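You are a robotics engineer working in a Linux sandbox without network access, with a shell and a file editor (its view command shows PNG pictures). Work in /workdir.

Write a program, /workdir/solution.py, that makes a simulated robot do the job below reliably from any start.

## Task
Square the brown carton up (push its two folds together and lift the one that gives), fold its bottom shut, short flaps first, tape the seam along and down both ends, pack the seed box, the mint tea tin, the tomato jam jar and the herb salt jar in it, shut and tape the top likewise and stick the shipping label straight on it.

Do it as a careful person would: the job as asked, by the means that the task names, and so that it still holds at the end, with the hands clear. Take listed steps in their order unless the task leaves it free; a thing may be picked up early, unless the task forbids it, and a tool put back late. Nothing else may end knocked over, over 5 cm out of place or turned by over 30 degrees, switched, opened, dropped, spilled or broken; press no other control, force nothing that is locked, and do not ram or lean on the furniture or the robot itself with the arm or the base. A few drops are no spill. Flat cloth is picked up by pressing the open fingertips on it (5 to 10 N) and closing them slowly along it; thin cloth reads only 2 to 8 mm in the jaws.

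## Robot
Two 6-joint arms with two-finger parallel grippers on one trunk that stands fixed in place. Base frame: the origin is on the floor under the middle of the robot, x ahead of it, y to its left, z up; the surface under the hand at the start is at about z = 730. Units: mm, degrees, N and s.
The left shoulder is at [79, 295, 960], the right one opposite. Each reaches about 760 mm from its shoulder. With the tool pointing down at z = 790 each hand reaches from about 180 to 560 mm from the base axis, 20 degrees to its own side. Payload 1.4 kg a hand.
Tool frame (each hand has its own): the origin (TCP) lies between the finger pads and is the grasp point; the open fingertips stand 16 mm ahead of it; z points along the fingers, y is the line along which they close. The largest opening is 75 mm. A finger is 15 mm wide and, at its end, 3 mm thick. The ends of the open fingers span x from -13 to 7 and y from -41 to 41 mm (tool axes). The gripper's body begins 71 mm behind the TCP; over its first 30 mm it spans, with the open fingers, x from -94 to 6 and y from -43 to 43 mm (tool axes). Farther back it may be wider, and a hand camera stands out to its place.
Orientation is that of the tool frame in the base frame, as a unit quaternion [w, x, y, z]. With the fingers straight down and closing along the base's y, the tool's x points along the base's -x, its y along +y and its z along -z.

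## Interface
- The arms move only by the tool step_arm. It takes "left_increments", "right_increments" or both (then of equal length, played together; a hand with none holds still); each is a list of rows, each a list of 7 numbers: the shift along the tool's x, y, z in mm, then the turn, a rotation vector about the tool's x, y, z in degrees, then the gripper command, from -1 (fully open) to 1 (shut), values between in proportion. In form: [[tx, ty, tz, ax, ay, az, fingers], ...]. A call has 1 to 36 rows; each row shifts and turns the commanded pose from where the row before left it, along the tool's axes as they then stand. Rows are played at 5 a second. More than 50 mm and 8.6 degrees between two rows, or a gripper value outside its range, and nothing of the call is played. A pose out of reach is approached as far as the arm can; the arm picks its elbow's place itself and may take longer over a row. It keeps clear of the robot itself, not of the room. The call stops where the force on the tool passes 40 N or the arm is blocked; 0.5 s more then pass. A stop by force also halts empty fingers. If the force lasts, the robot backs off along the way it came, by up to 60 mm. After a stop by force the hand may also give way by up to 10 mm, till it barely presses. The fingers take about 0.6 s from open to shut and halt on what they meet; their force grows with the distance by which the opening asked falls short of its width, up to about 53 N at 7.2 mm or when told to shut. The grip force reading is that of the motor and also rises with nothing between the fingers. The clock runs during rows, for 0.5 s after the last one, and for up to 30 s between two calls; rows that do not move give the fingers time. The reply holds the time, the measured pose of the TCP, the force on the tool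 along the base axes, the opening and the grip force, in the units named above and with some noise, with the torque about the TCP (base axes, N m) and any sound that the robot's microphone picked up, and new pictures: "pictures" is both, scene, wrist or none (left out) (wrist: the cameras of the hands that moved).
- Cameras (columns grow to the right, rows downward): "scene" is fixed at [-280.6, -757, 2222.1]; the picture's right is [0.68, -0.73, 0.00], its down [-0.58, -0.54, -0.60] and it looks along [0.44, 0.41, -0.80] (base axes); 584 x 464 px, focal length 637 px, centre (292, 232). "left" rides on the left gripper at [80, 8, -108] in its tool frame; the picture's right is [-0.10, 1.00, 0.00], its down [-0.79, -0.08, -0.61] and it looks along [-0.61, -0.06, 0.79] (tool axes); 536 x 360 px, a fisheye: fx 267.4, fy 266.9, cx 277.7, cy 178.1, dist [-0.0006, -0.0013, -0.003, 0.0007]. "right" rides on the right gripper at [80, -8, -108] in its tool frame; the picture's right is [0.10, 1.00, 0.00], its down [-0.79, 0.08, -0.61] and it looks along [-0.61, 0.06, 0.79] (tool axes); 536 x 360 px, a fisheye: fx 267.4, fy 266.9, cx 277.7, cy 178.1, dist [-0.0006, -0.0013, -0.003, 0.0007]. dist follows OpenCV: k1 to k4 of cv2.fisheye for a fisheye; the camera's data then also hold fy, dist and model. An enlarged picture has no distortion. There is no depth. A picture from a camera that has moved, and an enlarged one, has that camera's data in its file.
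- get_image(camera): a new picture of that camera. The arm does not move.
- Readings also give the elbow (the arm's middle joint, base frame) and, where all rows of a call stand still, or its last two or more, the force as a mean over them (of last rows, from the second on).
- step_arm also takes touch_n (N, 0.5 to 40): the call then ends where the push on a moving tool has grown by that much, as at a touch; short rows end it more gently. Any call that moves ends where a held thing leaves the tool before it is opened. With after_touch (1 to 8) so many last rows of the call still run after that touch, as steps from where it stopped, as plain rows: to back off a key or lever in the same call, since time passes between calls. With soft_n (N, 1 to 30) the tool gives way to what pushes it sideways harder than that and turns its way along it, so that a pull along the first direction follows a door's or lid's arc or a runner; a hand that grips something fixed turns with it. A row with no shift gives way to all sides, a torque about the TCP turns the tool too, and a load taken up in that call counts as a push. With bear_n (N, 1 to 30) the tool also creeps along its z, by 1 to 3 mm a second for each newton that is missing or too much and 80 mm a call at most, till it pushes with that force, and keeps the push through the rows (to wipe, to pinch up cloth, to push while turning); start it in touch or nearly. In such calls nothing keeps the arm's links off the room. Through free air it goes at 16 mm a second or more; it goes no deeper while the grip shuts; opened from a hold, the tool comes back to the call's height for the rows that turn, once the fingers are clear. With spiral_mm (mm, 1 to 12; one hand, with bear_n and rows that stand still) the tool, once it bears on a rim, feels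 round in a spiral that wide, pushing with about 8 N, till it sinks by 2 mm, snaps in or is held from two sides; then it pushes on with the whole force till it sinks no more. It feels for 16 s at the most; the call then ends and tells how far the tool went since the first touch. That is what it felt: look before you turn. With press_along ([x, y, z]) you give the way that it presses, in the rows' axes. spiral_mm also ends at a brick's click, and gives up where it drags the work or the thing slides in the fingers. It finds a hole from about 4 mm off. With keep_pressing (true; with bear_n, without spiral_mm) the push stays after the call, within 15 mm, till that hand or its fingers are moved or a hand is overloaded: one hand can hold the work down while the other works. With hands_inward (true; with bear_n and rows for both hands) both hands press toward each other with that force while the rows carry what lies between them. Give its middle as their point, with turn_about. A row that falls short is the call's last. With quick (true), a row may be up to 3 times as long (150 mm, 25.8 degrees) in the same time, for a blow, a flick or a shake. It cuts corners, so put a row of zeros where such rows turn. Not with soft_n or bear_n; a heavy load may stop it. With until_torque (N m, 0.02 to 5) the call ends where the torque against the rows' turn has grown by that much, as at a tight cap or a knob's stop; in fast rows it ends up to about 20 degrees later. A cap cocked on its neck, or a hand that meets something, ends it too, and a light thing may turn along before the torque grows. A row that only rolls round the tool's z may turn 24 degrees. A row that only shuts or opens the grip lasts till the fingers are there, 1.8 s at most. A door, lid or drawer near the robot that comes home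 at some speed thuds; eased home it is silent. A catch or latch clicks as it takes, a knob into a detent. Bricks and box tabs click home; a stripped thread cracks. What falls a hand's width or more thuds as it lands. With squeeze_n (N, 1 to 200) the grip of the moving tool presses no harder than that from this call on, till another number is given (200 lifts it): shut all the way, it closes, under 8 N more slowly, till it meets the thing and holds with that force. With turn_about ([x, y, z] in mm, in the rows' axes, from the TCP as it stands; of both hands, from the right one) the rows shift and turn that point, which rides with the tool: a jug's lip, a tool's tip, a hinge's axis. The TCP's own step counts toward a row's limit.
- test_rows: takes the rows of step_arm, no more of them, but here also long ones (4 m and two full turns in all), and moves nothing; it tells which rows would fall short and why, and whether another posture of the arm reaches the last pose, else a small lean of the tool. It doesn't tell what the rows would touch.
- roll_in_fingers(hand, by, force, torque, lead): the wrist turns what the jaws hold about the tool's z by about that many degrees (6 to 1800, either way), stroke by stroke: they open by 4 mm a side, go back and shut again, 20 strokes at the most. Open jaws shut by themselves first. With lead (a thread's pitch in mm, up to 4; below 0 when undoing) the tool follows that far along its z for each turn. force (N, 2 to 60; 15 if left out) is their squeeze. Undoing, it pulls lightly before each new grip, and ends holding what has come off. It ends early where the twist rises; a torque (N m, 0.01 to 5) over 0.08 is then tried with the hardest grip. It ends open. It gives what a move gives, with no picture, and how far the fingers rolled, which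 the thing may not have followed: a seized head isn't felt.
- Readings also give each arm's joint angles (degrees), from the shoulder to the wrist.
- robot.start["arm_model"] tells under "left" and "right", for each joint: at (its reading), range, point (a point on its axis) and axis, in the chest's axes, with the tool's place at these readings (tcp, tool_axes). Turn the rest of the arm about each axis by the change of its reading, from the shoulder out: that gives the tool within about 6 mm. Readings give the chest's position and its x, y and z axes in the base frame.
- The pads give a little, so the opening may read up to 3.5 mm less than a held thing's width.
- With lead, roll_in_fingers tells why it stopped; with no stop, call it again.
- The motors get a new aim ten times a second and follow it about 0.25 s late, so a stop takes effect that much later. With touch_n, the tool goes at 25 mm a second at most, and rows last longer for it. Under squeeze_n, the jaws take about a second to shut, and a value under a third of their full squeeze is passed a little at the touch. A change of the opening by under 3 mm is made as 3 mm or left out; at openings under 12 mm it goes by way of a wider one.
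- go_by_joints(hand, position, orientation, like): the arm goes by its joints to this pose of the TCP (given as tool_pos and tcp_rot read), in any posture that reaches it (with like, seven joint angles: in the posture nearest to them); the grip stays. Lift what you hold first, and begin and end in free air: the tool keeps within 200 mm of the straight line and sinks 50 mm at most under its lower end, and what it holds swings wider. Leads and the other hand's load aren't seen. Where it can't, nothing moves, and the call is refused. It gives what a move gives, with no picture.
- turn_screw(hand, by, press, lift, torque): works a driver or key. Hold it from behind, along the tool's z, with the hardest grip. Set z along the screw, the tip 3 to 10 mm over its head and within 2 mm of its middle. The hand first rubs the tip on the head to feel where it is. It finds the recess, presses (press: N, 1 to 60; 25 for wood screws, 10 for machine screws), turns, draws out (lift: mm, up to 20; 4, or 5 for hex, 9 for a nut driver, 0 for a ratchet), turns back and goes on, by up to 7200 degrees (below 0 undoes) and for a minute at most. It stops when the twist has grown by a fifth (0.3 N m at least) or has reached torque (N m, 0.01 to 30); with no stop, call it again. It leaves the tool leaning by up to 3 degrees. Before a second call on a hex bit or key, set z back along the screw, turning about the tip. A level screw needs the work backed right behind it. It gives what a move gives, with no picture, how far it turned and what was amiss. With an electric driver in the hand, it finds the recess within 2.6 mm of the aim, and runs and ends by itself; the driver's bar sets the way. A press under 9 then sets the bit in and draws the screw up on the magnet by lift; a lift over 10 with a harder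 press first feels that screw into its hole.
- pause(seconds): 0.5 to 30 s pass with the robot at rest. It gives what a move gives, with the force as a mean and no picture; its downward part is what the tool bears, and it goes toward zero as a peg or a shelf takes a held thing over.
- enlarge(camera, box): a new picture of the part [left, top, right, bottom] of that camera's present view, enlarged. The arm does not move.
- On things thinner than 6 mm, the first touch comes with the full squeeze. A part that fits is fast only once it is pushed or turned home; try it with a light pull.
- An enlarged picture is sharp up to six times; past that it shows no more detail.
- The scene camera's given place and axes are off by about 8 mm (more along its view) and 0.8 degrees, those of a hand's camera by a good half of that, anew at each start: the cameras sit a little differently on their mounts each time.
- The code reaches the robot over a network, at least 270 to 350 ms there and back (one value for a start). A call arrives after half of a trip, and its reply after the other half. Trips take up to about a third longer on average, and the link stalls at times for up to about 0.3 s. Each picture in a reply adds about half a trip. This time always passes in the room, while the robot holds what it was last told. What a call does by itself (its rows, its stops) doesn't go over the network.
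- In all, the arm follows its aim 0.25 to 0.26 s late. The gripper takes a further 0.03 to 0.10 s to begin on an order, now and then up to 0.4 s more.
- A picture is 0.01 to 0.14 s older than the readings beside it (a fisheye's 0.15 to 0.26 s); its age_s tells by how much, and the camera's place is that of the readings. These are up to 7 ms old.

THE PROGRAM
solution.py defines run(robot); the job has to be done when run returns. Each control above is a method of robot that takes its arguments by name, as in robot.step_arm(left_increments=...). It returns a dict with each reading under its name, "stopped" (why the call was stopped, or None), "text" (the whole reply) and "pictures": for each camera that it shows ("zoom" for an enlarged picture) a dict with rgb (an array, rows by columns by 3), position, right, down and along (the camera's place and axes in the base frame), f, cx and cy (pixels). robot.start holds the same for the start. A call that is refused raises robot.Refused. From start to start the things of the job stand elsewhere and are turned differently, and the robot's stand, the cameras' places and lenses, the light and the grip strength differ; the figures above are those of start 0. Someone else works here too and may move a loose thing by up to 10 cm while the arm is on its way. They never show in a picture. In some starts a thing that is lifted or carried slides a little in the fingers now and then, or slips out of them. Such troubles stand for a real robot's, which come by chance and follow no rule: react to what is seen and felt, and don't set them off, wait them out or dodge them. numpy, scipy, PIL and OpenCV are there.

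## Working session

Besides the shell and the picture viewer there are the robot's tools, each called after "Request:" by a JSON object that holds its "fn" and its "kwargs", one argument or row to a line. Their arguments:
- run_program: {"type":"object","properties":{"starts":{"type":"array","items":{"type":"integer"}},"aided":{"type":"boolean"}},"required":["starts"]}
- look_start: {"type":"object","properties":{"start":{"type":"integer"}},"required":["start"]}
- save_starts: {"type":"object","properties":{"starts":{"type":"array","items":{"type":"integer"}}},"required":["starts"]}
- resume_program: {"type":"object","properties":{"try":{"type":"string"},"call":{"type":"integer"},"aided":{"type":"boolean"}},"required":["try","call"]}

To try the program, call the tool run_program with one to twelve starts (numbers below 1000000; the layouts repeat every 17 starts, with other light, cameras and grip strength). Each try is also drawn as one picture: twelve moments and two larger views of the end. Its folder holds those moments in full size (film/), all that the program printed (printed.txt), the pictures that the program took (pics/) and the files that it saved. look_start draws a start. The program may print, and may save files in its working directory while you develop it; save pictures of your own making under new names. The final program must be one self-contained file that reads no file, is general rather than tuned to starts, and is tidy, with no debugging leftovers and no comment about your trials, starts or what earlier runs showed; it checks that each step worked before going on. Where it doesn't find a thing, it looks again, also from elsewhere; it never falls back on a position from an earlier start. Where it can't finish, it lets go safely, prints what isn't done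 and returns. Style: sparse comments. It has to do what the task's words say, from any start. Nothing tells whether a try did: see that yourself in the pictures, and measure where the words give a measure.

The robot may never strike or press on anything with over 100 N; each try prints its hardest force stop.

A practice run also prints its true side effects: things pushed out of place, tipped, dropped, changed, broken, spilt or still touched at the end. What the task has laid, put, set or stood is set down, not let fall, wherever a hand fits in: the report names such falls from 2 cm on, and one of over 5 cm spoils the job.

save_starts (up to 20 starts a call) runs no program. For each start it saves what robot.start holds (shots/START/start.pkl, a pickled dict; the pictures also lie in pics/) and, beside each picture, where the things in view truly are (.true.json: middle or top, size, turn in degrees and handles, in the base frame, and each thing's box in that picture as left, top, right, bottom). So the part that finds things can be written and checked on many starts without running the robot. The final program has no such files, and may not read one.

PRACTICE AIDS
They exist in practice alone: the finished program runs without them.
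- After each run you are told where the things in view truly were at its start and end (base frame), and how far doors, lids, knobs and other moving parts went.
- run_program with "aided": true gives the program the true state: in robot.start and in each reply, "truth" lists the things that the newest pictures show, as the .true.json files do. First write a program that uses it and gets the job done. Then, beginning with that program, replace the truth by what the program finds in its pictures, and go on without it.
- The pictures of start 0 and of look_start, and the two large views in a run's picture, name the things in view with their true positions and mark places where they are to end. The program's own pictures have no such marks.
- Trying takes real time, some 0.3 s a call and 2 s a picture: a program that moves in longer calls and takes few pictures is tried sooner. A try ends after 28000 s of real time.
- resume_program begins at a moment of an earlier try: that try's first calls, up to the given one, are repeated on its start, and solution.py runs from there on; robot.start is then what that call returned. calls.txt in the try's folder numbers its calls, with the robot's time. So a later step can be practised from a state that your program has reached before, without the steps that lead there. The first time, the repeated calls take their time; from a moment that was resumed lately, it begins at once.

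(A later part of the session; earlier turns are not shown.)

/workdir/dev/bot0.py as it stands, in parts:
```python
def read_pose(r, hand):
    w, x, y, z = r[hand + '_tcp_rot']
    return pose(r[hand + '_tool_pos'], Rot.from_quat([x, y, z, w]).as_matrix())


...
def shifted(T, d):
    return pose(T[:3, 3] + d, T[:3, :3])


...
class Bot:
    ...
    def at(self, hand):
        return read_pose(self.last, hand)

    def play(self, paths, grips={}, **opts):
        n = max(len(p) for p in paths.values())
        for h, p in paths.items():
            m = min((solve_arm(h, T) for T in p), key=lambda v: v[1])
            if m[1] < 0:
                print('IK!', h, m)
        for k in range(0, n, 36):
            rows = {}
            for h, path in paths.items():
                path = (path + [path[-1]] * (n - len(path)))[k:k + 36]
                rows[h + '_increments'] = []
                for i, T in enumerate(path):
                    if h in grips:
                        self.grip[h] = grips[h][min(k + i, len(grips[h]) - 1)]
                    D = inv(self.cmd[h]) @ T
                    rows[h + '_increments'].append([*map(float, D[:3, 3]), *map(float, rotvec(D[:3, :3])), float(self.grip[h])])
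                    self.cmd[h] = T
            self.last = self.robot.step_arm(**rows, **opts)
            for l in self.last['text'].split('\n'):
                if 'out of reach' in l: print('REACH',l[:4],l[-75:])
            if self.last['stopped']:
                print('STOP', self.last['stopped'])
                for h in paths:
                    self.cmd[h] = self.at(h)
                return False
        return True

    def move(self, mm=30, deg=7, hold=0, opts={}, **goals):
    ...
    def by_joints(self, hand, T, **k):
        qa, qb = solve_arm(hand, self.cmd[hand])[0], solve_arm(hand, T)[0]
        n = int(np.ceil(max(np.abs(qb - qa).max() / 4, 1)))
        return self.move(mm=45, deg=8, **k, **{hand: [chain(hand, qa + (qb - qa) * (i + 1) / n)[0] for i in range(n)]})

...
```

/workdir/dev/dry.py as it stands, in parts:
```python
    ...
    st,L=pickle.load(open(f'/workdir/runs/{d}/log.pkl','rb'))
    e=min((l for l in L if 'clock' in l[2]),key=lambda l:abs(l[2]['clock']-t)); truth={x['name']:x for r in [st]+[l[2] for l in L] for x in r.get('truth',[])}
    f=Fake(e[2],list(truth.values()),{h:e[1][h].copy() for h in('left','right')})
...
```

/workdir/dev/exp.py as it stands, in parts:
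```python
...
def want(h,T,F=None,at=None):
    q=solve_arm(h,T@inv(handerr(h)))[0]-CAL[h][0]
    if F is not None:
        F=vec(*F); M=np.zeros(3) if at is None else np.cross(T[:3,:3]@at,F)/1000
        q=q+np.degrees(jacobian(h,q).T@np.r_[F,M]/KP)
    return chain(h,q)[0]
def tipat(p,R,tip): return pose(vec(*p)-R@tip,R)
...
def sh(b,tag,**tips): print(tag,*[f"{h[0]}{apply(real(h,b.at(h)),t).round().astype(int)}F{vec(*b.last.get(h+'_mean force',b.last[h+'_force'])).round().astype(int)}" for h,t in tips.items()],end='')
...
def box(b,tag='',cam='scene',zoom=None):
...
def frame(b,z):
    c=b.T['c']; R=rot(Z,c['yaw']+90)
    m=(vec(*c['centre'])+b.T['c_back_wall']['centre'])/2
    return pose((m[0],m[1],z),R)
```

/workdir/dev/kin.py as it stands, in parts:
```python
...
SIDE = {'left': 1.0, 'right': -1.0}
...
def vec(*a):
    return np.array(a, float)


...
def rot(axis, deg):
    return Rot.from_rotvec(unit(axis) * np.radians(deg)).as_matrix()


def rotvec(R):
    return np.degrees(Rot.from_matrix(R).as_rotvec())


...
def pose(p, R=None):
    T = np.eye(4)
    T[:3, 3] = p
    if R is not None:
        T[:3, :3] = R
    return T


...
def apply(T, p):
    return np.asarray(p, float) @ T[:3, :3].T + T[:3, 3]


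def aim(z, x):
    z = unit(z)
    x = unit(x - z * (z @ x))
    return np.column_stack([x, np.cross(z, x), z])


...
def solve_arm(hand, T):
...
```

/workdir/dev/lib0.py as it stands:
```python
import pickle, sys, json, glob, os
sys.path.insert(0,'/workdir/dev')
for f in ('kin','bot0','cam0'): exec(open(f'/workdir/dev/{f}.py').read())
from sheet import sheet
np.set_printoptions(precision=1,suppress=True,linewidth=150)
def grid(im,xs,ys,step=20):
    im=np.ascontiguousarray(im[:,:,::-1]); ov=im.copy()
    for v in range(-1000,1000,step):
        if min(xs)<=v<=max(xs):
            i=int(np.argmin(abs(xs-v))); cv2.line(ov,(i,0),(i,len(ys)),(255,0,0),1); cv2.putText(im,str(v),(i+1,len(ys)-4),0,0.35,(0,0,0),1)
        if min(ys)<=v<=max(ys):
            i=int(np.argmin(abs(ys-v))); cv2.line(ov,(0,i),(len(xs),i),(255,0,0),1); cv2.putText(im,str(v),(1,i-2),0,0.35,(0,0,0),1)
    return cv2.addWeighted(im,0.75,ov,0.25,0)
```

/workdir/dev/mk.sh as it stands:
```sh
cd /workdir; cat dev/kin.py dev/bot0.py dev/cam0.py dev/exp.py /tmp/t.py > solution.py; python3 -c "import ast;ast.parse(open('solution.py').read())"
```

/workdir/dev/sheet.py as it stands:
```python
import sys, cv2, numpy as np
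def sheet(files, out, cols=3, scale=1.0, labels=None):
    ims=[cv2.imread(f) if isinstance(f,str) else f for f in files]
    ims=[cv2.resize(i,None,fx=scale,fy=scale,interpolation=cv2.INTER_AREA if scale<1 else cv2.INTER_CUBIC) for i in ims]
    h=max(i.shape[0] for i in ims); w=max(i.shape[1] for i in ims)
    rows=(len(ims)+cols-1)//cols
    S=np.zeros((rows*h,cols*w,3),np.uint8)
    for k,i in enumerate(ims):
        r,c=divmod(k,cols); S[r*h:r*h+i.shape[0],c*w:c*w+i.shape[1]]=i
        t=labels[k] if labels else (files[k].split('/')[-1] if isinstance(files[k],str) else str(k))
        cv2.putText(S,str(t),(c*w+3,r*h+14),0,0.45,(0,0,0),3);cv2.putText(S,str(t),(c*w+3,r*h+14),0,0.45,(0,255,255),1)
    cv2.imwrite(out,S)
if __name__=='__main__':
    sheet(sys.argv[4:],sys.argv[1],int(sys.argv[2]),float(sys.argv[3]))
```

```bash
cd /workdir; cat > /tmp/s.py <<'EOF'
exec(open('dev/lib0.py').read())
import pickle
st,L=pickle.load(open('runs/037_start4/log.pkl','rb'))
np.set_printoptions(precision=0,suppress=True,linewidth=150)
for n,c,r in L:
    if n=='step_arm':
        print(r['clock'],*[ (read_pose(r,h)[:3,3]-c[h][:3,3], np.round(rotvec(read_pose(r,h)[:3,:3]@c[h][:3,:3].T))) for h in SIDE], r['right_joint angles'])
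        for l in r['text'].split('\n'):
            if 'reach' in l: print(l)
EOF
python3 /tmp/s.py; ls runs/037_start4/pics/*.png; python3 dev/sheet.py dev/v/a.png 3 1 runs/037_start4/pics/*scene.png
```

```text
80.4 (array([ 7., -2., -0.]), array([ 0., -1.,  1.])) (array([ 4.,  3., -2.]), array([ 1., -1., -1.])) [-20.5, 14.2, 0.0, 93.6, 71.4, 88.8, -23.4]
86.0 (array([-2., -0., -7.]), array([ 1.,  2., -0.])) (array([ 3.,  2., -2.]), array([ 1., -0., -1.])) [-20.5, 14.1, 0.0, 93.7, 71.6, 89.3, -23.6]
89.7 (array([-0., -0.,  2.]), array([-1., -0.,  0.])) (array([ 3.,  2., -2.]), array([ 1., -0., -1.])) [-20.5, 14.1, 0.0, 93.8, 71.6, 89.3, -23.6]
92.1 (array([ 1., -2.,  7.]), array([-1., -3., -0.])) (array([ 2.,  2., -2.]), array([ 1., -0., -1.])) [-20.5, 14.1, 0.0, 93.8, 71.6, 89.3, -23.6]
97.1 (array([ 2.,  1., -2.]), array([ 1., -1.,  0.])) (array([ 2.,  2., -2.]), array([ 1., -0., -1.])) [-20.5, 14.0, 0.0, 93.8, 71.6, 89.3, -23.7]
98.9 (array([-1.,  1.,  0.]), array([0., 0., 0.])) (array([ 2.,  2., -2.]), array([ 1., -0., -1.])) [-20.5, 14.0, 0.0, 93.8, 71.6, 89.3, -23.7]
101.2 (array([-1.,  1., -0.]), array([ 0., -0.,  0.])) (array([ 2.,  2., -2.]), array([ 1., -0., -1.])) [-20.5, 14.0, 0.0, 93.8, 71.6, 89.3, -23.7]
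104.0 (array([ 1., -1.,  2.]), array([-0., -0.,  1.])) (array([ 2.,  2., -2.]), array([ 1., -0., -1.])) [-20.5, 14.0, 0.0, 93.8, 71.6, 89.3, -23.7]
106.5 (array([-0., -1.,  3.]), array([-0., -0.,  1.])) (array([ 2.,  2., -2.]), array([ 1., -0., -1.])) [-20.5, 14.0, 0.0, 93.8, 71.6, 89.3, -23.7]
108.3 (array([ 3., -1., -2.]), array([-0., -1.,  1.])) (array([ 2.,  2., -2.]), array([ 1., -0., -1.])) [-20.5, 14.0, 0.0, 93.8, 71.6, 89.3, -23.7]
110.1 (array([ 4., -2., -1.]), array([ 0., -0.,  1.])) (array([ 2.,  2., -2.]), array([ 1., -0., -1.])) [-20.5, 14.0, 0.0, 93.8, 71.6, 89.3, -23.7]
111.9 (array([ 2., -3., -0.]), array([-1., -0.,  0.])) (array([ 2.,  2., -1.]), array([ 1., -0., -1.])) [-20.5, 14.0, 0.0, 93.8, 71.6, 89.3, -23.7]
116.8 (array([ 0., -2., -1.]), array([-1.,  0.,  0.])) (array([-18., -26., -21.]), array([ -8.,  12., -13.])) [-17.1, 19.2, 0.0, 81.6, 87.5, 55.0, -97.7]
right hand out of reach, approached as far as the arm can: row 20 (row 20: joint 4 at its end (1 is at the shoulder); short by 5.0 mm and 2.0 degrees)
118.8 (array([-1.,  0.,  2.]), array([-0., -0., -1.])) (array([-26., -30., -22.]), array([ -8.,  12., -13.])) [-17.4, 18.2, 0.0, 91.8, 79.3, 54.8, -98.7]
121.4 (array([-2.,  4., -1.]), array([ 1.,  0., -0.])) (array([-14., -33., -27.]), array([ -8.,  11., -12.])) [-8.6, 18.1, 0.0, 93.2, 74.2, 54.6, -92.7]
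124.2 (array([-7.,  3., -0.]), array([ 0.,  1., -0.])) (array([ -7., -35., -32.]), array([ -8.,  10., -13.])) [-2.9, 19.1, 0.0, 95.2, 68.5, 54.6, -86.7]
126.6 (array([-0., -3., 10.]), array([-2.,  1.,  0.])) (array([ -4., -29., -19.]), array([ -4.,   9., -13.])) [-0.5, 21.0, 0.0, 96.9, 64.2, 53.9, -84.5]
130.3 (array([ 3., -1., -3.]), array([ 1., -0.,  1.])) (array([-19., -30., -25.]), array([ -8.,  12., -13.])) [-13.7, 17.8, 0.0, 91.7, 77.5, 54.4, -95.9]
runs/037_start4/pics/079_scene.png
runs/037_start4/pics/085_scene.png
runs/037_start4/pics/092_scene.png
runs/037_start4/pics/094_scene.png
runs/037_start4/pics/096_scene.png
runs/037_start4/pics/098_scene.png
```

View /workdir/dev/v/a.png

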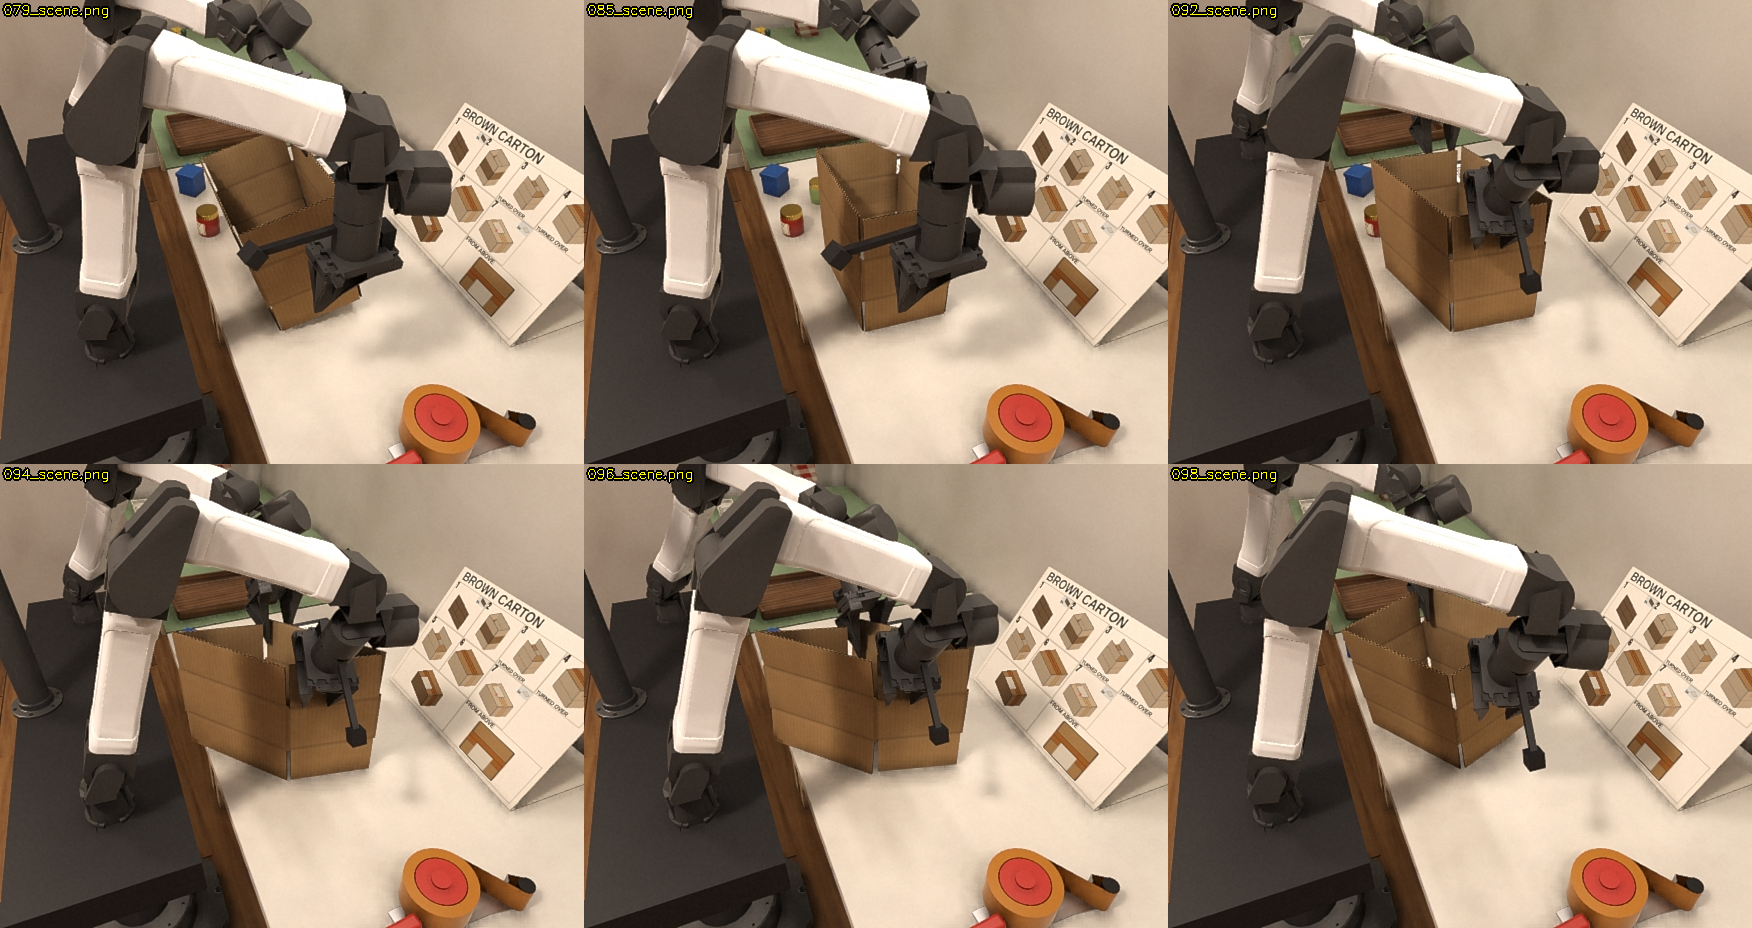

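```bash
cd /workdir
python3 - <<'EOF'
s=open('dev/bot0.py').read()
s=s.replace("""                if 'out of reach' in l: print('REACH',l[:4],l[-75:])
""","""                if 'out of reach' in l:
                    print('REACH',l[:4],l[-75:]); h=l.split()[0]; self.cmd[h]=self.at(h)
""")
open('dev/bot0.py','w').write(s)
EOF
grep -n "" runs/037_start4/calls.txt | sed -n 58,68p
cat > /tmp/t.py <<'EOF'
FROM='037_start4'
def main(b):
    box(b)
    C=frame(b,907.5); print(C[:3,3])
    def P(h,a,r=62,up=0):
        s=SIDE[h]; A=np.radians(a); t=np.interp(a,[0,60,90,135],[44,44,40,34])
        n=vec(0,s*np.cos(A),np.sin(A))
        R=rot(n,4 if s>0 else np.interp(a,[0,60],[12,4]))@rot(X,-s*t)@aim(-Z,s*Y)
        tip=min((vec(-8,0,16),vec(7,0,16)),key=lambda v:(R@v)@n)
        p=vec(0,s*115,up)+r*vec(0,-s*np.sin(A),np.cos(A))+3.5*n
        return want(h,tipat(apply(C,p),C[:3,:3]@R,tip))
    def go(*A,hold=2,**k): b.move(mm=10,deg=5,hold=hold,**{h:[P(h,a,**k) for a in A] for h in SIDE})
    b.grip['left']=b.grip['right']=1-2*40/75
    tip=vec(-8,0,16)
    b.move(left=shifted(b.cmd['left'],vec(-20,60,20)))
    b.by_joints('left',P('left',-25,up=30));b.by_joints('right',P('right',-20,up=10))
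    go(-15);sh(b,'',left=tip,right=tip)
    for a in ((0,15),(30,),(45,60),(75,90)): go(*a);sh(b,a[-1],left=tip,right=tip);box(b)
    go(70,45,20,0,hold=0);box(b,'rel')
EOF
sh dev/mk.sh; python3 - <<'EOF'
s=open('/workdir/dev/dry.py').read()
s=s.replace("for r in [st]+[l[2] for l in L] for x in r.get('truth',[])}","for r in [st]+[l[2] for l in L if l[2].get('clock',0)<=t+1.0 and L.index(l)<=L.index(e)+1] for x in r.get('truth',[])}") if 0 else s
s=s.replace("truth={x['name']:x for r in [st]+[l[2] for l in L] for x in r.get('truth',[])}","k=[l is e for l in L].index(True); truth={x['name']:x for r in [st]+[l[2] for l in L[:k+2]] for x in r.get('truth',[])}")
open('/workdir/dev/dry.py','w').write(s)
EOF
python3 dev/dry.py 037_start4 63
```

```text
58:58 99.2 s get_image
59:59 101.2 s step_arm
60:60 104.0 s step_arm
61:61 106.5 s step_arm
62:62 108.3 s step_arm
63:63 108.6 s get_image
64:64 110.1 s step_arm
65:65 111.9 s step_arm
66:66 116.8 s step_arm
67:67 118.8 s step_arm
68:68 121.4 s step_arm
 | IK problems: 0
```

Request:
{"fn": "resume_program", "kwargs": {
  "try": "runs/037_start4",
  "call": 62,
  "aided": true
}}

```text
start 4: the program ran to its end; ended at 133 s after 15 calls; force stops 0; side effects: none; picture: runs/038_start4/film.png
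truly, at the start (base frame, mm): brown carton middle [410.0, -137.0, 732.0], turned -90.0 degrees; seed box middle [415.0, 60.0, 745.0], turned -82.0 degrees; brown carton inside top [365.0, -137.0, 813.0], turned -90.0 degrees; mint tea tin middle [280.0, 249.0, 762.0], turned 134.0 degrees; tomato jam jar middle [281.0, 71.0, 761.0], turned -89.0 degrees; herb salt jar middle [371.0, 170.0, 759.0], turned 123.0 degrees; shipping label middle [545.0, 128.0, 805.0], turned -90.0 degrees; brown carton left bottom flap middle [323.0, -102.0, 738.0], turned to 0.0 degrees (shut 90.0, open 0.0); brown carton front bottom flap middle [319.0, -137.0, 732.0], turned to 0.0 degrees (shut 90.0, open 0.0); brown carton left wall middle [410.0, -102.0, 738.0], turned to 2.0 degrees (shut 90.0, open 0.0); brown carton back bottom flap middle [319.0, -297.0, 741.0], turned to 0.0 degrees (shut 90.0, open 0.0); brown carton left top flap middle [497.0, -102.0, 738.0], turned to 0.0 degrees (shut 90.0, open 0.0); brown carton back wall middle [410.0, -297.0, 741.0], turned to 178.0 degrees (shut 90.0, open 0.0); brown carton front top flap middle [501.0, -137.0, 732.0], turned to 0.0 degrees (shut 90.0, open 0.0); brown carton right bottom flap middle [323.0, -332.0, 735.0], turned to -0.0 degrees (shut 90.0, open 0.0); brown carton right wall middle [410.0, -332.0, 735.0], turned to 2.0 degrees (shut 90.0, open 0.0)
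truly, at the end (base frame, mm): brown carton middle [327.0, -167.0, 861.0], turned -83.0 degrees; seed box middle [415.0, 60.0, 745.0], turned -82.0 degrees; mint tea tin middle [280.0, 249.0, 762.0], turned 134.0 degrees; tomato jam jar middle [281.0, 71.0, 761.0], turned -89.0 degrees; herb salt jar middle [371.0, 170.0, 759.0], turned 123.0 degrees; shipping label middle [545.0, 128.0, 805.0], turned -90.0 degrees; brown carton right bottom flap middle [420.0, -248.0, 937.0], turned to 44.6 degrees (shut 90.0, open 0.0); brown carton left bottom flap middle [397.0, -72.0, 938.0], turned to 43.0 degrees (shut 90.0, open 0.0); brown carton right wall middle [422.0, -277.0, 861.0], turned to 87.4 degrees (shut 90.0, open 0.0); brown carton left wall middle [394.0, -45.0, 861.0], turned to 87.4 degrees (shut 90.0, open 0.0); brown carton front bottom flap middle [326.0, -167.0, 953.0], turned to -1.5 degrees (shut 90.0, open 0.0); brown carton back bottom flap middle [494.0, -154.0, 953.0], turned to -5.5 degrees (shut 90.0, open 0.0); brown carton back wall middle [490.0, -154.0, 861.0], turned to 92.6 degrees (shut 90.0, open 0.0); brown carton right top flap middle [422.0, -277.0, 774.0], turned to 0.2 degrees (shut 90.0, open 0.0); brown carton left top flap middle [394.0, -45.0, 774.0], turned to 0.0 degrees (shut 90.0, open 0.0); brown carton front top flap middle [327.0, -167.0, 770.0], turned to 0.7 degrees (shut 90.0, open 0.0)
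truly, parts that move: brown carton left bottom flap turns from 90 (shut) to 0 (open) degrees: 0 at the start, 0 to 82.3 on the way, 43 at the end; brown carton front bottom flap turns from 90 (shut) to 0 (open) degrees: 0 at the start, -3.3 to 0 on the way, -1.5 at the end; brown carton left wall turns from 90 (shut) to 0 (open) degrees: 2 at the start, 2 to 89.9 on the way, 87.4 at the end; brown carton back bottom flap turns from 90 (shut) to 0 (open) degrees: 0 at the start, -17.2 to 0 on the way, -5.5 at the end; brown carton left top flap turns from 90 (shut) to 0 (open) degrees: 0 at the start, 0 to 0 on the way, 0 at the end; brown carton back wall turns from 90 (shut) to 0 (open) degrees: 178 at the start, 90.1 to 178 on the way, 92.6 at the end; brown carton front top flap turns from 90 (shut) to 0 (open) degrees: 0 at the start, 0 to 0.7 on the way, 0.7 at the end; brown carton right bottom flap turns from 90 (shut) to 0 (open) degrees: -0 at the start, -0 to 85.7 on the way, 44.6 at the end
resumed 108.3 108.3
  bw=96 [ 486 -160  861] ax[0.0, 0.0, 1.0] c[ 323 -145  861]y-89 bb=-3
[ 404.5 -152.5  907.5]
 l[401 -18 968]F[0 1 1] r[ 407 -289  965]F[ 1 -1  1]15 l[399 -44 965]F[-3  4 -1] r[ 410 -258  967]F[-3 -2 -1]  bw=96 [ 489 -148  861] ax[0.0, 0.0, 1.0] c[ 326 -154  861]y-82 bb=-3 lb=8 rb=9
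30 l[398 -54 958]F[-3  7  0] r[ 411 -246  961]F[-2 -4  1]  bw=96 [ 489 -148  861] ax[0.0, 0.0, 1.0] c[ 326 -154  861]y-82 bb=-3 lb=20 rb=22
60 l[399 -85 946]F[-4 10  2] r[ 409 -216  947]F[ 1 -6  2]  bw=96 [ 490 -151  861] ax[0.0, 0.0, 1.0] c[ 326 -157  861]y-82 bb=-4 fb=-3 lb=50 rb=55
90 l[ 402 -106  924]F[0 4 6] r[ 403 -196  922]F[ 0 -2  4]  bw=92 [ 488 -153  861] ax[0.0, 0.0, 1.0] c[ 325 -166  861]y-83 bb=-6 lb=82 rb=86
rel  bw=93 [ 490 -154  861] ax[0.0, 0.0, 1.0] c[ 327 -167  861]y-83 bb=-6 lb=43 rb=45
```

```bash
cd /workdir; tail -4 runs/038_start4/calls.txt; cat > /tmp/s.py <<'EOF'
exec(open('dev/kin.py').read())
np.set_printoptions(precision=0,suppress=True,linewidth=150)
def tool(az,t,roll=0):
    z=rot(Z,az)@vec(np.sin(np.radians(t)),0,-np.cos(np.radians(t)))
    return aim(z,rot(Z,az)@vec(-np.cos(np.radians(t)),0,-np.sin(np.radians(t))))@rot(Z,roll)
for c in ((408,-160),(380,-235),(450,-80)):
  print(c)
  for az in (45,60,75,90,100):
    print('R',az,[(t,[int(solve_arm('right',pose((c[0]+dx,c[1]-25,z),tool(az,t)))[1]) for dx,z in ((110,1020),(95,985),(40,965),(15,925))]) for t in (35,45,55,65)])
  for az in (-45,-60,-75,-90):
    print('L',az,[(t,[int(solve_arm('left',pose((c[0]-dx,c[1]+25,z),tool(az,t)))[1]) for dx,z in ((110,1020),(95,985),(40,965),(15,925))]) for t in (35,45,55,65)])
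EOF
python3 /tmp/s.py
```

```text
74 128.5 s step_arm
75 128.8 s get_image
76 132.2 s step_arm
77 132.5 s get_image
(408, -160)
R 45 [(35, [26, 40, 48, 59]), (45, [44, 55, 62, 50]), (55, [56, 56, 52, 40]), (65, [50, 51, 42, 31])]
R 60 [(35, [17, 31, 41, 51]), (45, [32, 44, 52, 53]), (55, [44, 44, 44, 44]), (65, [36, 36, 36, 36])]
R 75 [(35, [4, 18, 30, 41]), (45, [15, 27, 37, 46]), (55, [26, 36, 36, 36]), (65, [26, 26, 25, 25])]
R 90 [(35, [-17, 2, 17, 28]), (45, [-17, 4, 18, 29]), (55, [-10, 5, 18, 29]), (65, [-10, 3, 16, 21])]
R 100 [(35, [-23, -12, 7, 19]), (45, [-26, -14, 5, 17]), (55, [-30, -20, 0, 12]), (65, [-37, -35, -8, 0])]
L -45 [(35, [21, 29, 22, 24]), (45, [42, 49, 43, 45]), (55, [62, 70, 64, 66]), (65, [66, 62, 66, 65])]
L -60 [(35, [23, 30, 22, 24]), (45, [44, 52, 44, 45]), (55, [66, 72, 64, 66]), (65, [64, 60, 65, 65])]
L -75 [(35, [22, 28, 19, 21]), (45, [42, 49, 39, 41]), (55, [63, 70, 59, 60]), (65, [65, 62, 63, 61])]
L -90 [(35, [17, 23, 13, 14]), (45, [36, 42, 31, 31]), (55, [55, 57, 48, 48]), (65, [53, 52, 47, 45])]
(380, -235)
R 45 [(35, [29, 38, 44, 54]), (45, [42, 51, 55, 46]), (55, [48, 48, 47, 37]), (65, [40, 40, 39, 29])]
R 60 [(35, [18, 28, 35, 45]), (45, [28, 37, 42, 47]), (55, [38, 38, 37, 37]), (65, [28, 28, 27, 26])]
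R 75 [(35, [3, 15, 23, 33]), (45, [8, 18, 26, 35]), (55, [11, 21, 27, 32]), (65, [14, 22, 23, 23])]
R 90 [(35, [-14, 0, 11, 21]), (45, [-16, -2, 8, 16]), (55, [-21, -7, 2, 7]), (65, [-30, -16, -6, -5])]
R 100 [(35, [-31, -10, 3, 12]), (45, [-35, -17, -2, 4]), (55, [-41, -26, -10, -5]), (65, [-51, -40, -21, -18])]
L -45 [(35, [-2, 4, 0, 2]), (45, [16, 24, 19, 22]), (55, [36, 43, 39, 42]), (65, [56, 62, 58, 60])]
L -60 [(35, [0, 7, 1, 3]), (45, [21, 28, 22, 24]), (55, [42, 49, 43, 45]), (65, [62, 68, 62, 63])]
L -75 [(35, [0, 6, 0, 1]), (45, [21, 28, 20, 22]), (55, [42, 48, 40, 41]), (65, [62, 68, 59, 59])]
L -90 [(35, [-2, 3, -4, -3]), (45, [17, 22, 13, 14]), (55, [36, 42, 32, 32]), (65, [56, 60, 50, 49])]
(450, -80)
R 45 [(35, [2, 18, 45, 58]), (45, [22, 38, 64, 64]), (55, [42, 57, 64, 53]), (65, [60, 60, 53, 43])]
R 60 [(35, [-3, 11, 39, 52]), (45, [12, 28, 55, 59]), (55, [30, 45, 52, 53]), (65, [44, 44, 46, 46])]
R 75 [(35, [-13, 1, 30, 42]), (45, [-1, 14, 42, 50]), (55, [12, 27, 41, 41]), (65, [26, 31, 32, 32])]
R 90 [(35, [-25, -10, 16, 30]), (45, [-18, -3, 22, 36]), (55, [-11, 3, 29, 34]), (65, [-3, 10, 24, 24])]
R 100 [(35, [-33, -18, 4, 20]), (45, [-30, -16, 6, 22]), (55, [-28, -13, 7, 22]), (65, [-26, -16, 6, 20])]
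L -45 [(35, [39, 46, 38, 39]), (45, [56, 63, 59, 60]), (55, [66, 62, 68, 67]), (65, [54, 50, 56, 56])]
L -60 [(35, [39, 46, 36, 37]), (45, [56, 63, 57, 57]), (55, [67, 62, 69, 69]), (65, [55, 51, 58, 58])]
L -75 [(35, [35, 42, 31, 31]), (45, [51, 58, 49, 49]), (55, [63, 62, 58, 56]), (65, [58, 55, 53, 51])]
L -90 [(35, [28, 34, 22, 22]), (45, [42, 49, 38, 37]), (55, [49, 48, 45, 44]), (65, [42, 41, 38, 36])]
```

```bash
cd /workdir; cat >> dev/exp.py <<'EOF'
def tool(az,t,roll=0):
    z=rot(Z,az)@vec(np.sin(np.radians(t)),0,-np.cos(np.radians(t)))
    return aim(z,rot(Z,az)@vec(-np.cos(np.radians(t)),0,-np.sin(np.radians(t))))@rot(Z,roll)
EOF
cat > /tmp/t.py <<'EOF'
FROM='038_start4'
def main(b):
    box(b)
    C=frame(b,911); print(C[:3,3]); tip=vec(4,0,16)
    def Q(h,a,r=62,up=0):
        s=SIDE[h]; A=np.radians(a); n=vec(-s*np.cos(A),0,np.sin(A))
        p=vec(-s*80,s*np.interp(a,[20,80],[8,40]),up)+r*vec(s*np.sin(A),0,np.cos(A))+np.interp(a,[0,90],[9 if s>0 else 14,4])*n
        return want(h,tipat(apply(C,p),tool(-70 if s>0 else np.interp(a,[0,60],[76,90]),52),tip))
    def go(*A,hold=2,**k): b.move(mm=10,deg=5,hold=hold,**{h:[Q(h,a,**k) for a in A] for h in SIDE})
    b.grip['left']=b.grip['right']=1
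    b.move(**{h:shifted(b.cmd[h],vec(0,0,50)) for h in SIDE})
    b.move(left=Q('left',-15,up=45),right=Q('right',-15,up=45))
    go(-15);sh(b,'',left=tip,right=tip)
    for a in ((0,10),(20,),(30,),(45,),(60,),(75,90)):
        go(*a);sh(b,a[-1],left=tip,right=tip);box(b,zoom=[150,60,420,330])
        if max(abs(b.last['left_mean force'][0]),abs(b.last['right_mean force'][0]))>22: break
EOF
sh dev/mk.sh; python3 dev/dry.py 038_start4 76
```

```text
 | IK problems: 0
```

Request:
{"fn": "resume_program", "kwargs": {
  "try": "runs/038_start4",
  "call": 76,
  "aided": true
}}

```text
start 4: the program ran to its end; ended at 152 s after 16 calls; force stops 0; side effects: parcel back bottom is still touched; parcel front bottom is still touched; picture: runs/039_start4/film.png
truly, at the start (base frame, mm): brown carton middle [410.0, -137.0, 732.0], turned -90.0 degrees; seed box middle [415.0, 60.0, 745.0], turned -82.0 degrees; brown carton inside top [365.0, -137.0, 813.0], turned -90.0 degrees; mint tea tin middle [280.0, 249.0, 762.0], turned 134.0 degrees; tomato jam jar middle [281.0, 71.0, 761.0], turned -89.0 degrees; herb salt jar middle [371.0, 170.0, 759.0], turned 123.0 degrees; shipping label middle [545.0, 128.0, 805.0], turned -90.0 degrees; brown carton left bottom flap middle [323.0, -102.0, 738.0], turned to 0.0 degrees (shut 90.0, open 0.0); brown carton front bottom flap middle [319.0, -137.0, 732.0], turned to 0.0 degrees (shut 90.0, open 0.0); brown carton left wall middle [410.0, -102.0, 738.0], turned to 2.0 degrees (shut 90.0, open 0.0); brown carton back bottom flap middle [319.0, -297.0, 741.0], turned to 0.0 degrees (shut 90.0, open 0.0); brown carton left top flap middle [497.0, -102.0, 738.0], turned to 0.0 degrees (shut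 90.0, open 0.0); brown carton back wall middle [410.0, -297.0, 741.0], turned to 178.0 degrees (shut 90.0, open 0.0); brown carton front top flap middle [501.0, -137.0, 732.0], turned to 0.0 degrees (shut 90.0, open 0.0); brown carton right bottom flap middle [323.0, -332.0, 735.0], turned to -0.0 degrees (shut 90.0, open 0.0); brown carton right wall middle [410.0, -332.0, 735.0], turned to 2.0 degrees (shut 90.0, open 0.0)
truly, at the end (base frame, mm): brown carton middle [347.0, -165.0, 860.0], turned -92.0 degrees; seed box middle [415.0, 60.0, 745.0], turned -82.0 degrees; mint tea tin middle [280.0, 249.0, 762.0], turned 134.0 degrees; tomato jam jar middle [281.0, 71.0, 761.0], turned -89.0 degrees; herb salt jar middle [371.0, 170.0, 759.0], turned 123.0 degrees; shipping label middle [545.0, 128.0, 805.0], turned -90.0 degrees; brown carton front bottom flap middle [349.0, -165.0, 951.0], turned to 3.4 degrees (shut 90.0, open 0.0); brown carton back bottom flap middle [508.0, -171.0, 951.0], turned to 3.4 degrees (shut 90.0, open 0.0); brown carton left bottom flap middle [432.0, -79.0, 936.0], turned to 43.0 degrees (shut 90.0, open 0.0); brown carton right bottom flap middle [425.0, -256.0, 935.0], turned to 44.5 degrees (shut 90.0, open 0.0); brown carton back wall middle [510.0, -171.0, 860.0], turned to 90.1 degrees (shut 90.0, open 0.0); brown carton left wall middle [433.0, -51.0, 860.0], turned to 89.9 degrees (shut 90.0, open 0.0); brown carton right wall middle [424.0, -285.0, 860.0], turned to 89.9 degrees (shut 90.0, open 0.0); brown carton front top flap middle [338.0, -164.0, 769.0], turned to -12.7 degrees (shut 90.0, open 0.0); brown carton back top flap middle [501.0, -171.0, 769.0], turned to 13.3 degrees (shut 90.0, open 0.0); brown carton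 left top flap middle [433.0, -51.0, 772.0], turned to 0.0 degrees (shut 90.0, open 0.0)
truly, parts that move: brown carton left bottom flap turns from 90 (shut) to 0 (open) degrees: 0 at the start, 0 to 82.3 on the way, 43 at the end; brown carton front bottom flap turns from 90 (shut) to 0 (open) degrees: 0 at the start, -3.3 to 3.4 on the way, 3.4 at the end; brown carton left wall turns from 90 (shut) to 0 (open) degrees: 2 at the start, 2 to 89.9 on the way, 89.9 at the end; brown carton back bottom flap turns from 90 (shut) to 0 (open) degrees: 0 at the start, -5.5 to 3.4 on the way, 3.4 at the end; brown carton left top flap turns from 90 (shut) to 0 (open) degrees: 0 at the start, 0 to 0 on the way, 0 at the end; brown carton back wall turns from 90 (shut) to 0 (open) degrees: 178 at the start, 90.1 to 178 on the way, 90.1 at the end; brown carton front top flap turns from 90 (shut) to 0 (open) degrees: 0 at the start, -12.7 to 2 on the way, -12.7 at the end; brown carton right bottom flap turns from 90 (shut) to 0 (open) degrees: -0 at the start, -0 to 85.7 on the way, 44.5 at the end
resumed 132.2 132.2
  bw=93 [ 490 -154  861] ax[0.0, 0.0, 1.0] c[ 327 -167  861]y-83 bb=-6 lb=43 rb=45
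[ 408.5 -160.5  911. ]
 l[ 301 -164  969]F[-1  0  1] r[ 520 -155  967]F[3 0 3]10 l[ 326 -165  975]F[-4  3 -1] r[ 500 -159  974]F[5 1 1]  bw=92 [ 482 -157  861] ax[0.0, 0.0, 1.0] c[ 319 -167  861]y-85 fb=2 lb=43 rb=44
20 l[ 331 -165  974]F[-6  3  0] r[ 496 -160  975]F[7 1 2]  bw=90 [ 485 -158  861] ax[0.0, 0.0, 1.0] c[ 322 -167  861]y-87 bb=3 fb=3 lb=43 rb=44
30 l[ 334 -162  973]F[-7  0  2] r[ 496 -165  975]F[9 1 3]  bw=90 [ 488 -165  861] ax[0.0, 0.0, 1.0] c[ 324 -165  861]y-90 bb=3 fb=3 lb=43 rb=44
45 l[ 339 -161  972]F[-10  -2   7] r[ 498 -170  975]F[11  2  6]  bw=90 [ 491 -170  861] ax[0.0, 0.0, 1.0] c[ 327 -164  861]y-92 bb=3 fb=3 lb=43 rb=44
60 l[ 342 -161  970]F[-13  -2  12] r[ 499 -171  974]F[12  5 12]  bw=90 [ 493 -170  861] ax[0.0, 0.0, 1.0] c[ 330 -164  861]y-92 bb=3 bt=2 fb=3 lb=43 rb=44
90 l[ 359 -163  962]F[-17   2  22] r[ 515 -173  969]F[18  6 24]  bw=90 [ 510 -171  860] ax[0.0, 0.0, 1.0] c[ 347 -165  860]y-92 bb=3 bt=13 fb=3 ft=-13 lb=43 rb=44
```

```bash
cd /workdir
cat > /tmp/t.py <<'EOF'
FROM='038_start4'
def main(b):
    box(b)
    C=frame(b,907.5); print(C[:3,3]); C[:3,:3]=rot(Z,5)
    def P(h,a,r=62,up=0):
        s=SIDE[h]; A=np.radians(a); t=np.interp(a,[0,60,90,135,160],[44,44,42,36,30]); r=np.interp(a,[90,135],[r,r-12])
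        n=vec(0,s*np.cos(A),np.sin(A))
        R=rot(n,4 if s>0 else np.interp(a,[0,60],[12,4]))@rot(X,-s*t)@aim(-Z,s*Y)
        tip=min((vec(-8,0,16),vec(7,0,16)),key=lambda v:(R@v)@n)
        p=vec(0,s*115,up)+r*vec(0,-s*np.sin(A),np.cos(A))+3.5*n
        return want(h,tipat(apply(C,p),C[:3,:3]@R,tip))
    def go(*A,hold=2,**k): b.move(mm=10,deg=5,hold=hold,**{h:[P(h,a,**k) for a in A] for h in SIDE})
    tip=vec(7,0,16)
    def s(tag): sh(b,tag,left=tip,right=tip);box(b)
    go(30,60,90,110);s(110)
    go(80,50);s('rel')
    go(80,110);b.robot.pause(seconds=10);s('110 held')
    go(80,50);s('rel')
    go(80,110,125,135);s(135)
    go(110,80,55);s('rel')
    go(80,110,135,150);s(150)
    go(110,80,55);s('rel')
EOF
sh dev/mk.sh; python3 dev/dry.py 038_start4 76
```

```text
 | IK problems: 0
```

Request:
{"fn": "resume_program", "kwargs": {
  "try": "runs/038_start4",
  "call": 76,
  "aided": true
}}

```text
start 4: the program ran to its end; ended at 174 s after 18 calls; force stops 0; side effects: none; picture: runs/040_start4/film.png
truly, at the start (base frame, mm): brown carton middle [410.0, -137.0, 732.0], turned -90.0 degrees; seed box middle [415.0, 60.0, 745.0], turned -82.0 degrees; brown carton inside top [365.0, -137.0, 813.0], turned -90.0 degrees; mint tea tin middle [280.0, 249.0, 762.0], turned 134.0 degrees; tomato jam jar middle [281.0, 71.0, 761.0], turned -89.0 degrees; herb salt jar middle [371.0, 170.0, 759.0], turned 123.0 degrees; shipping label middle [545.0, 128.0, 805.0], turned -90.0 degrees; brown carton left bottom flap middle [323.0, -102.0, 738.0], turned to 0.0 degrees (shut 90.0, open 0.0); brown carton front bottom flap middle [319.0, -137.0, 732.0], turned to 0.0 degrees (shut 90.0, open 0.0); brown carton left wall middle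 [410.0, -102.0, 738.0], turned to 2.0 degrees (shut 90.0, open 0.0); brown carton back bottom flap middle [319.0, -297.0, 741.0], turned to 0.0 degrees (shut 90.0, open 0.0); brown carton left top flap middle [497.0, -102.0, 738.0], turned to 0.0 degrees (shut 90.0, open 0.0); brown carton back wall middle [410.0, -297.0, 741.0], turned to 178.0 degrees (shut 90.0, open 0.0); brown carton front top flap middle [501.0, -137.0, 732.0], turned to 0.0 degrees (shut 90.0, open 0.0); brown carton right bottom flap middle [323.0, -332.0, 735.0], turned to -0.0 degrees (shut 90.0, open 0.0); brown carton right wall middle [410.0, -332.0, 735.0], turned to 2.0 degrees (shut 90.0, open 0.0)
truly, at the end (base frame, mm): brown carton middle [326.0, -167.0, 861.0], turned -83.0 degrees; brown carton inside top [408.0, -157.0, 906.0], turned -83.0 degrees; mint tea tin middle [280.0, 249.0, 762.0], turned 134.0 degrees; tomato jam jar middle [281.0, 71.0, 761.0], turned -89.0 degrees; herb salt jar middle [371.0, 170.0, 759.0], turned 123.0 degrees; shipping label middle [545.0, 128.0, 805.0], turned -90.0 degrees; brown carton left bottom flap middle [397.0, -83.0, 921.0], turned to 72.3 degrees (shut 90.0, open 0.0); brown carton right bottom flap middle [419.0, -238.0, 920.0], turned to 73.0 degrees (shut 90.0, open 0.0); brown carton front bottom flap middle [325.0, -167.0, 953.0], turned to -1.4 degrees (shut 90.0, open 0.0); brown carton left wall middle [394.0, -44.0, 861.0], turned to 87.6 degrees (shut 90.0, open 0.0); brown carton right wall middle [422.0, -277.0, 861.0], turned to 87.6 degrees (shut 90.0, open 0.0); brown carton back bottom flap middle [493.0, -154.0, 953.0], turned to -5.5 degrees (shut 90.0, open 0.0); brown carton back wall middle [490.0, -154.0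, 861.0], turned to 92.4 degrees (shut 90.0, open 0.0); brown carton left top flap middle [394.0, -44.0, 774.0], turned to 0.0 degrees (shut 90.0, open 0.0); brown carton right top flap middle [422.0, -276.0, 774.0], turned to 0.2 degrees (shut 90.0, open 0.0); brown carton front top flap middle [327.0, -167.0, 770.0], turned to 0.7 degrees (shut 90.0, open 0.0)
truly, parts that move: brown carton left bottom flap turns from 90 (shut) to 0 (open) degrees: 0 at the start, 0 to 128 on the way, 72.3 at the end; brown carton front bottom flap turns from 90 (shut) to 0 (open) degrees: 0 at the start, -1.5 to 0 on the way, -1.4 at the end; brown carton left wall turns from 90 (shut) to 0 (open) degrees: 2 at the start, 2 to 87.6 on the way, 87.6 at the end; brown carton back bottom flap turns from 90 (shut) to 0 (open) degrees: 0 at the start, -5.5 to 0 on the way, -5.5 at the end; brown carton left top flap turns from 90 (shut) to 0 (open) degrees: 0 at the start, 0 to 0 on the way, 0 at the end; brown carton back wall turns from 90 (shut) to 0 (open) degrees: 178 at the start, 92.4 to 178 on the way, 92.4 at the end; brown carton front top flap turns from 90 (shut) to 0 (open) degrees: 0 at the start, 0 to 0.7 on the way, 0.7 at the end; brown carton right bottom flap turns from 90 (shut) to 0 (open) degrees: -0 at the start, -0 to 130.2 on the way, 73 at the end
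resumed 132.2 132.2
  bw=93 [ 490 -154  861] ax[0.0, 0.0, 1.0] c[ 327 -167  861]y-83 bb=-6 lb=43 rb=45
[ 408.5 -160.5  907.5]
110 l[ 404 -107  900]F[0 0 4] r[ 413 -215  897]F[0 0 4]  bw=92 [ 490 -155  861] ax[0.0, 0.0, 1.0] c[ 327 -168  861]y-83 bb=-6 lb=97 rb=99
rel l[404 -92 947]F[ 1 -1 -1] r[ 416 -231  946]F[ 0  0 -2]  bw=92 [ 490 -155  861] ax[0.0, 0.0, 1.0] c[ 327 -168  861]y-83 bb=-6 lb=52 rb=53
110 held l[ 404 -106  898]F[-1  1  3] r[ 413 -215  895]F[0 0 4]  bw=92 [ 490 -155  861] ax[0.0, 0.0, 1.0] c[ 326 -168  861]y-83 bb=-6 lb=99 rb=100
rel l[404 -92 948]F[ 1 -1 -1] r[ 416 -231  947]F[ 0  0 -1]  bw=92 [ 490 -155  861] ax[0.0, 0.0, 1.0] c[ 326 -168  861]y-83 bb=-6 lb=59 rb=60
135 l[403 -92 880]F[ 2 -3  3] r[ 414 -229  880]F[0 2 4]  bw=92 [ 490 -155  861] ax[0.0, 0.0, 1.0] c[ 326 -168  861]y-83 bb=-6 lb=121 rb=117
rel l[405 -95 942]F[ 0 -1 -1] r[ 416 -228  942]F[ 0  1 -1]  bw=92 [ 490 -155  861] ax[0.0, 0.0, 1.0] c[ 326 -168  861]y-83 bb=-6 lb=66 rb=66
150 l[405 -86 875]F[-2  1  2] r[ 415 -237  870]F[0 2 3]  bw=92 [ 490 -154  861] ax[0.0, 0.0, 1.0] c[ 326 -167  861]y-83 bb=-6 lb=128 rb=130
rel l[405 -95 942]F[ 0 -1 -1] r[ 415 -227  942]F[ 0  0 -1]  bw=92 [ 490 -154  861] ax[0.0, 0.0, 1.0] c[ 326 -167  861]y-83 bb=-6 lb=72 rb=73
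```

```bash
cd /workdir; python3 - <<'EOF'
s=open('/tmp/t.py').read()
s=s[:s.index("    go(30,60,90,110)")]+"""    go(30,60,90)
    for A,n in ((118,1),(118,1),(118,2),(150,1),(150,1)):
        go(90,110,A)
        for k in range(n): b.robot.pause(seconds=30)
        s(A); go(110,80,55);s('rel')
"""
open('/tmp/t.py','w').write(s)
EOF
sh dev/mk.sh
```

```text
(no output)
```

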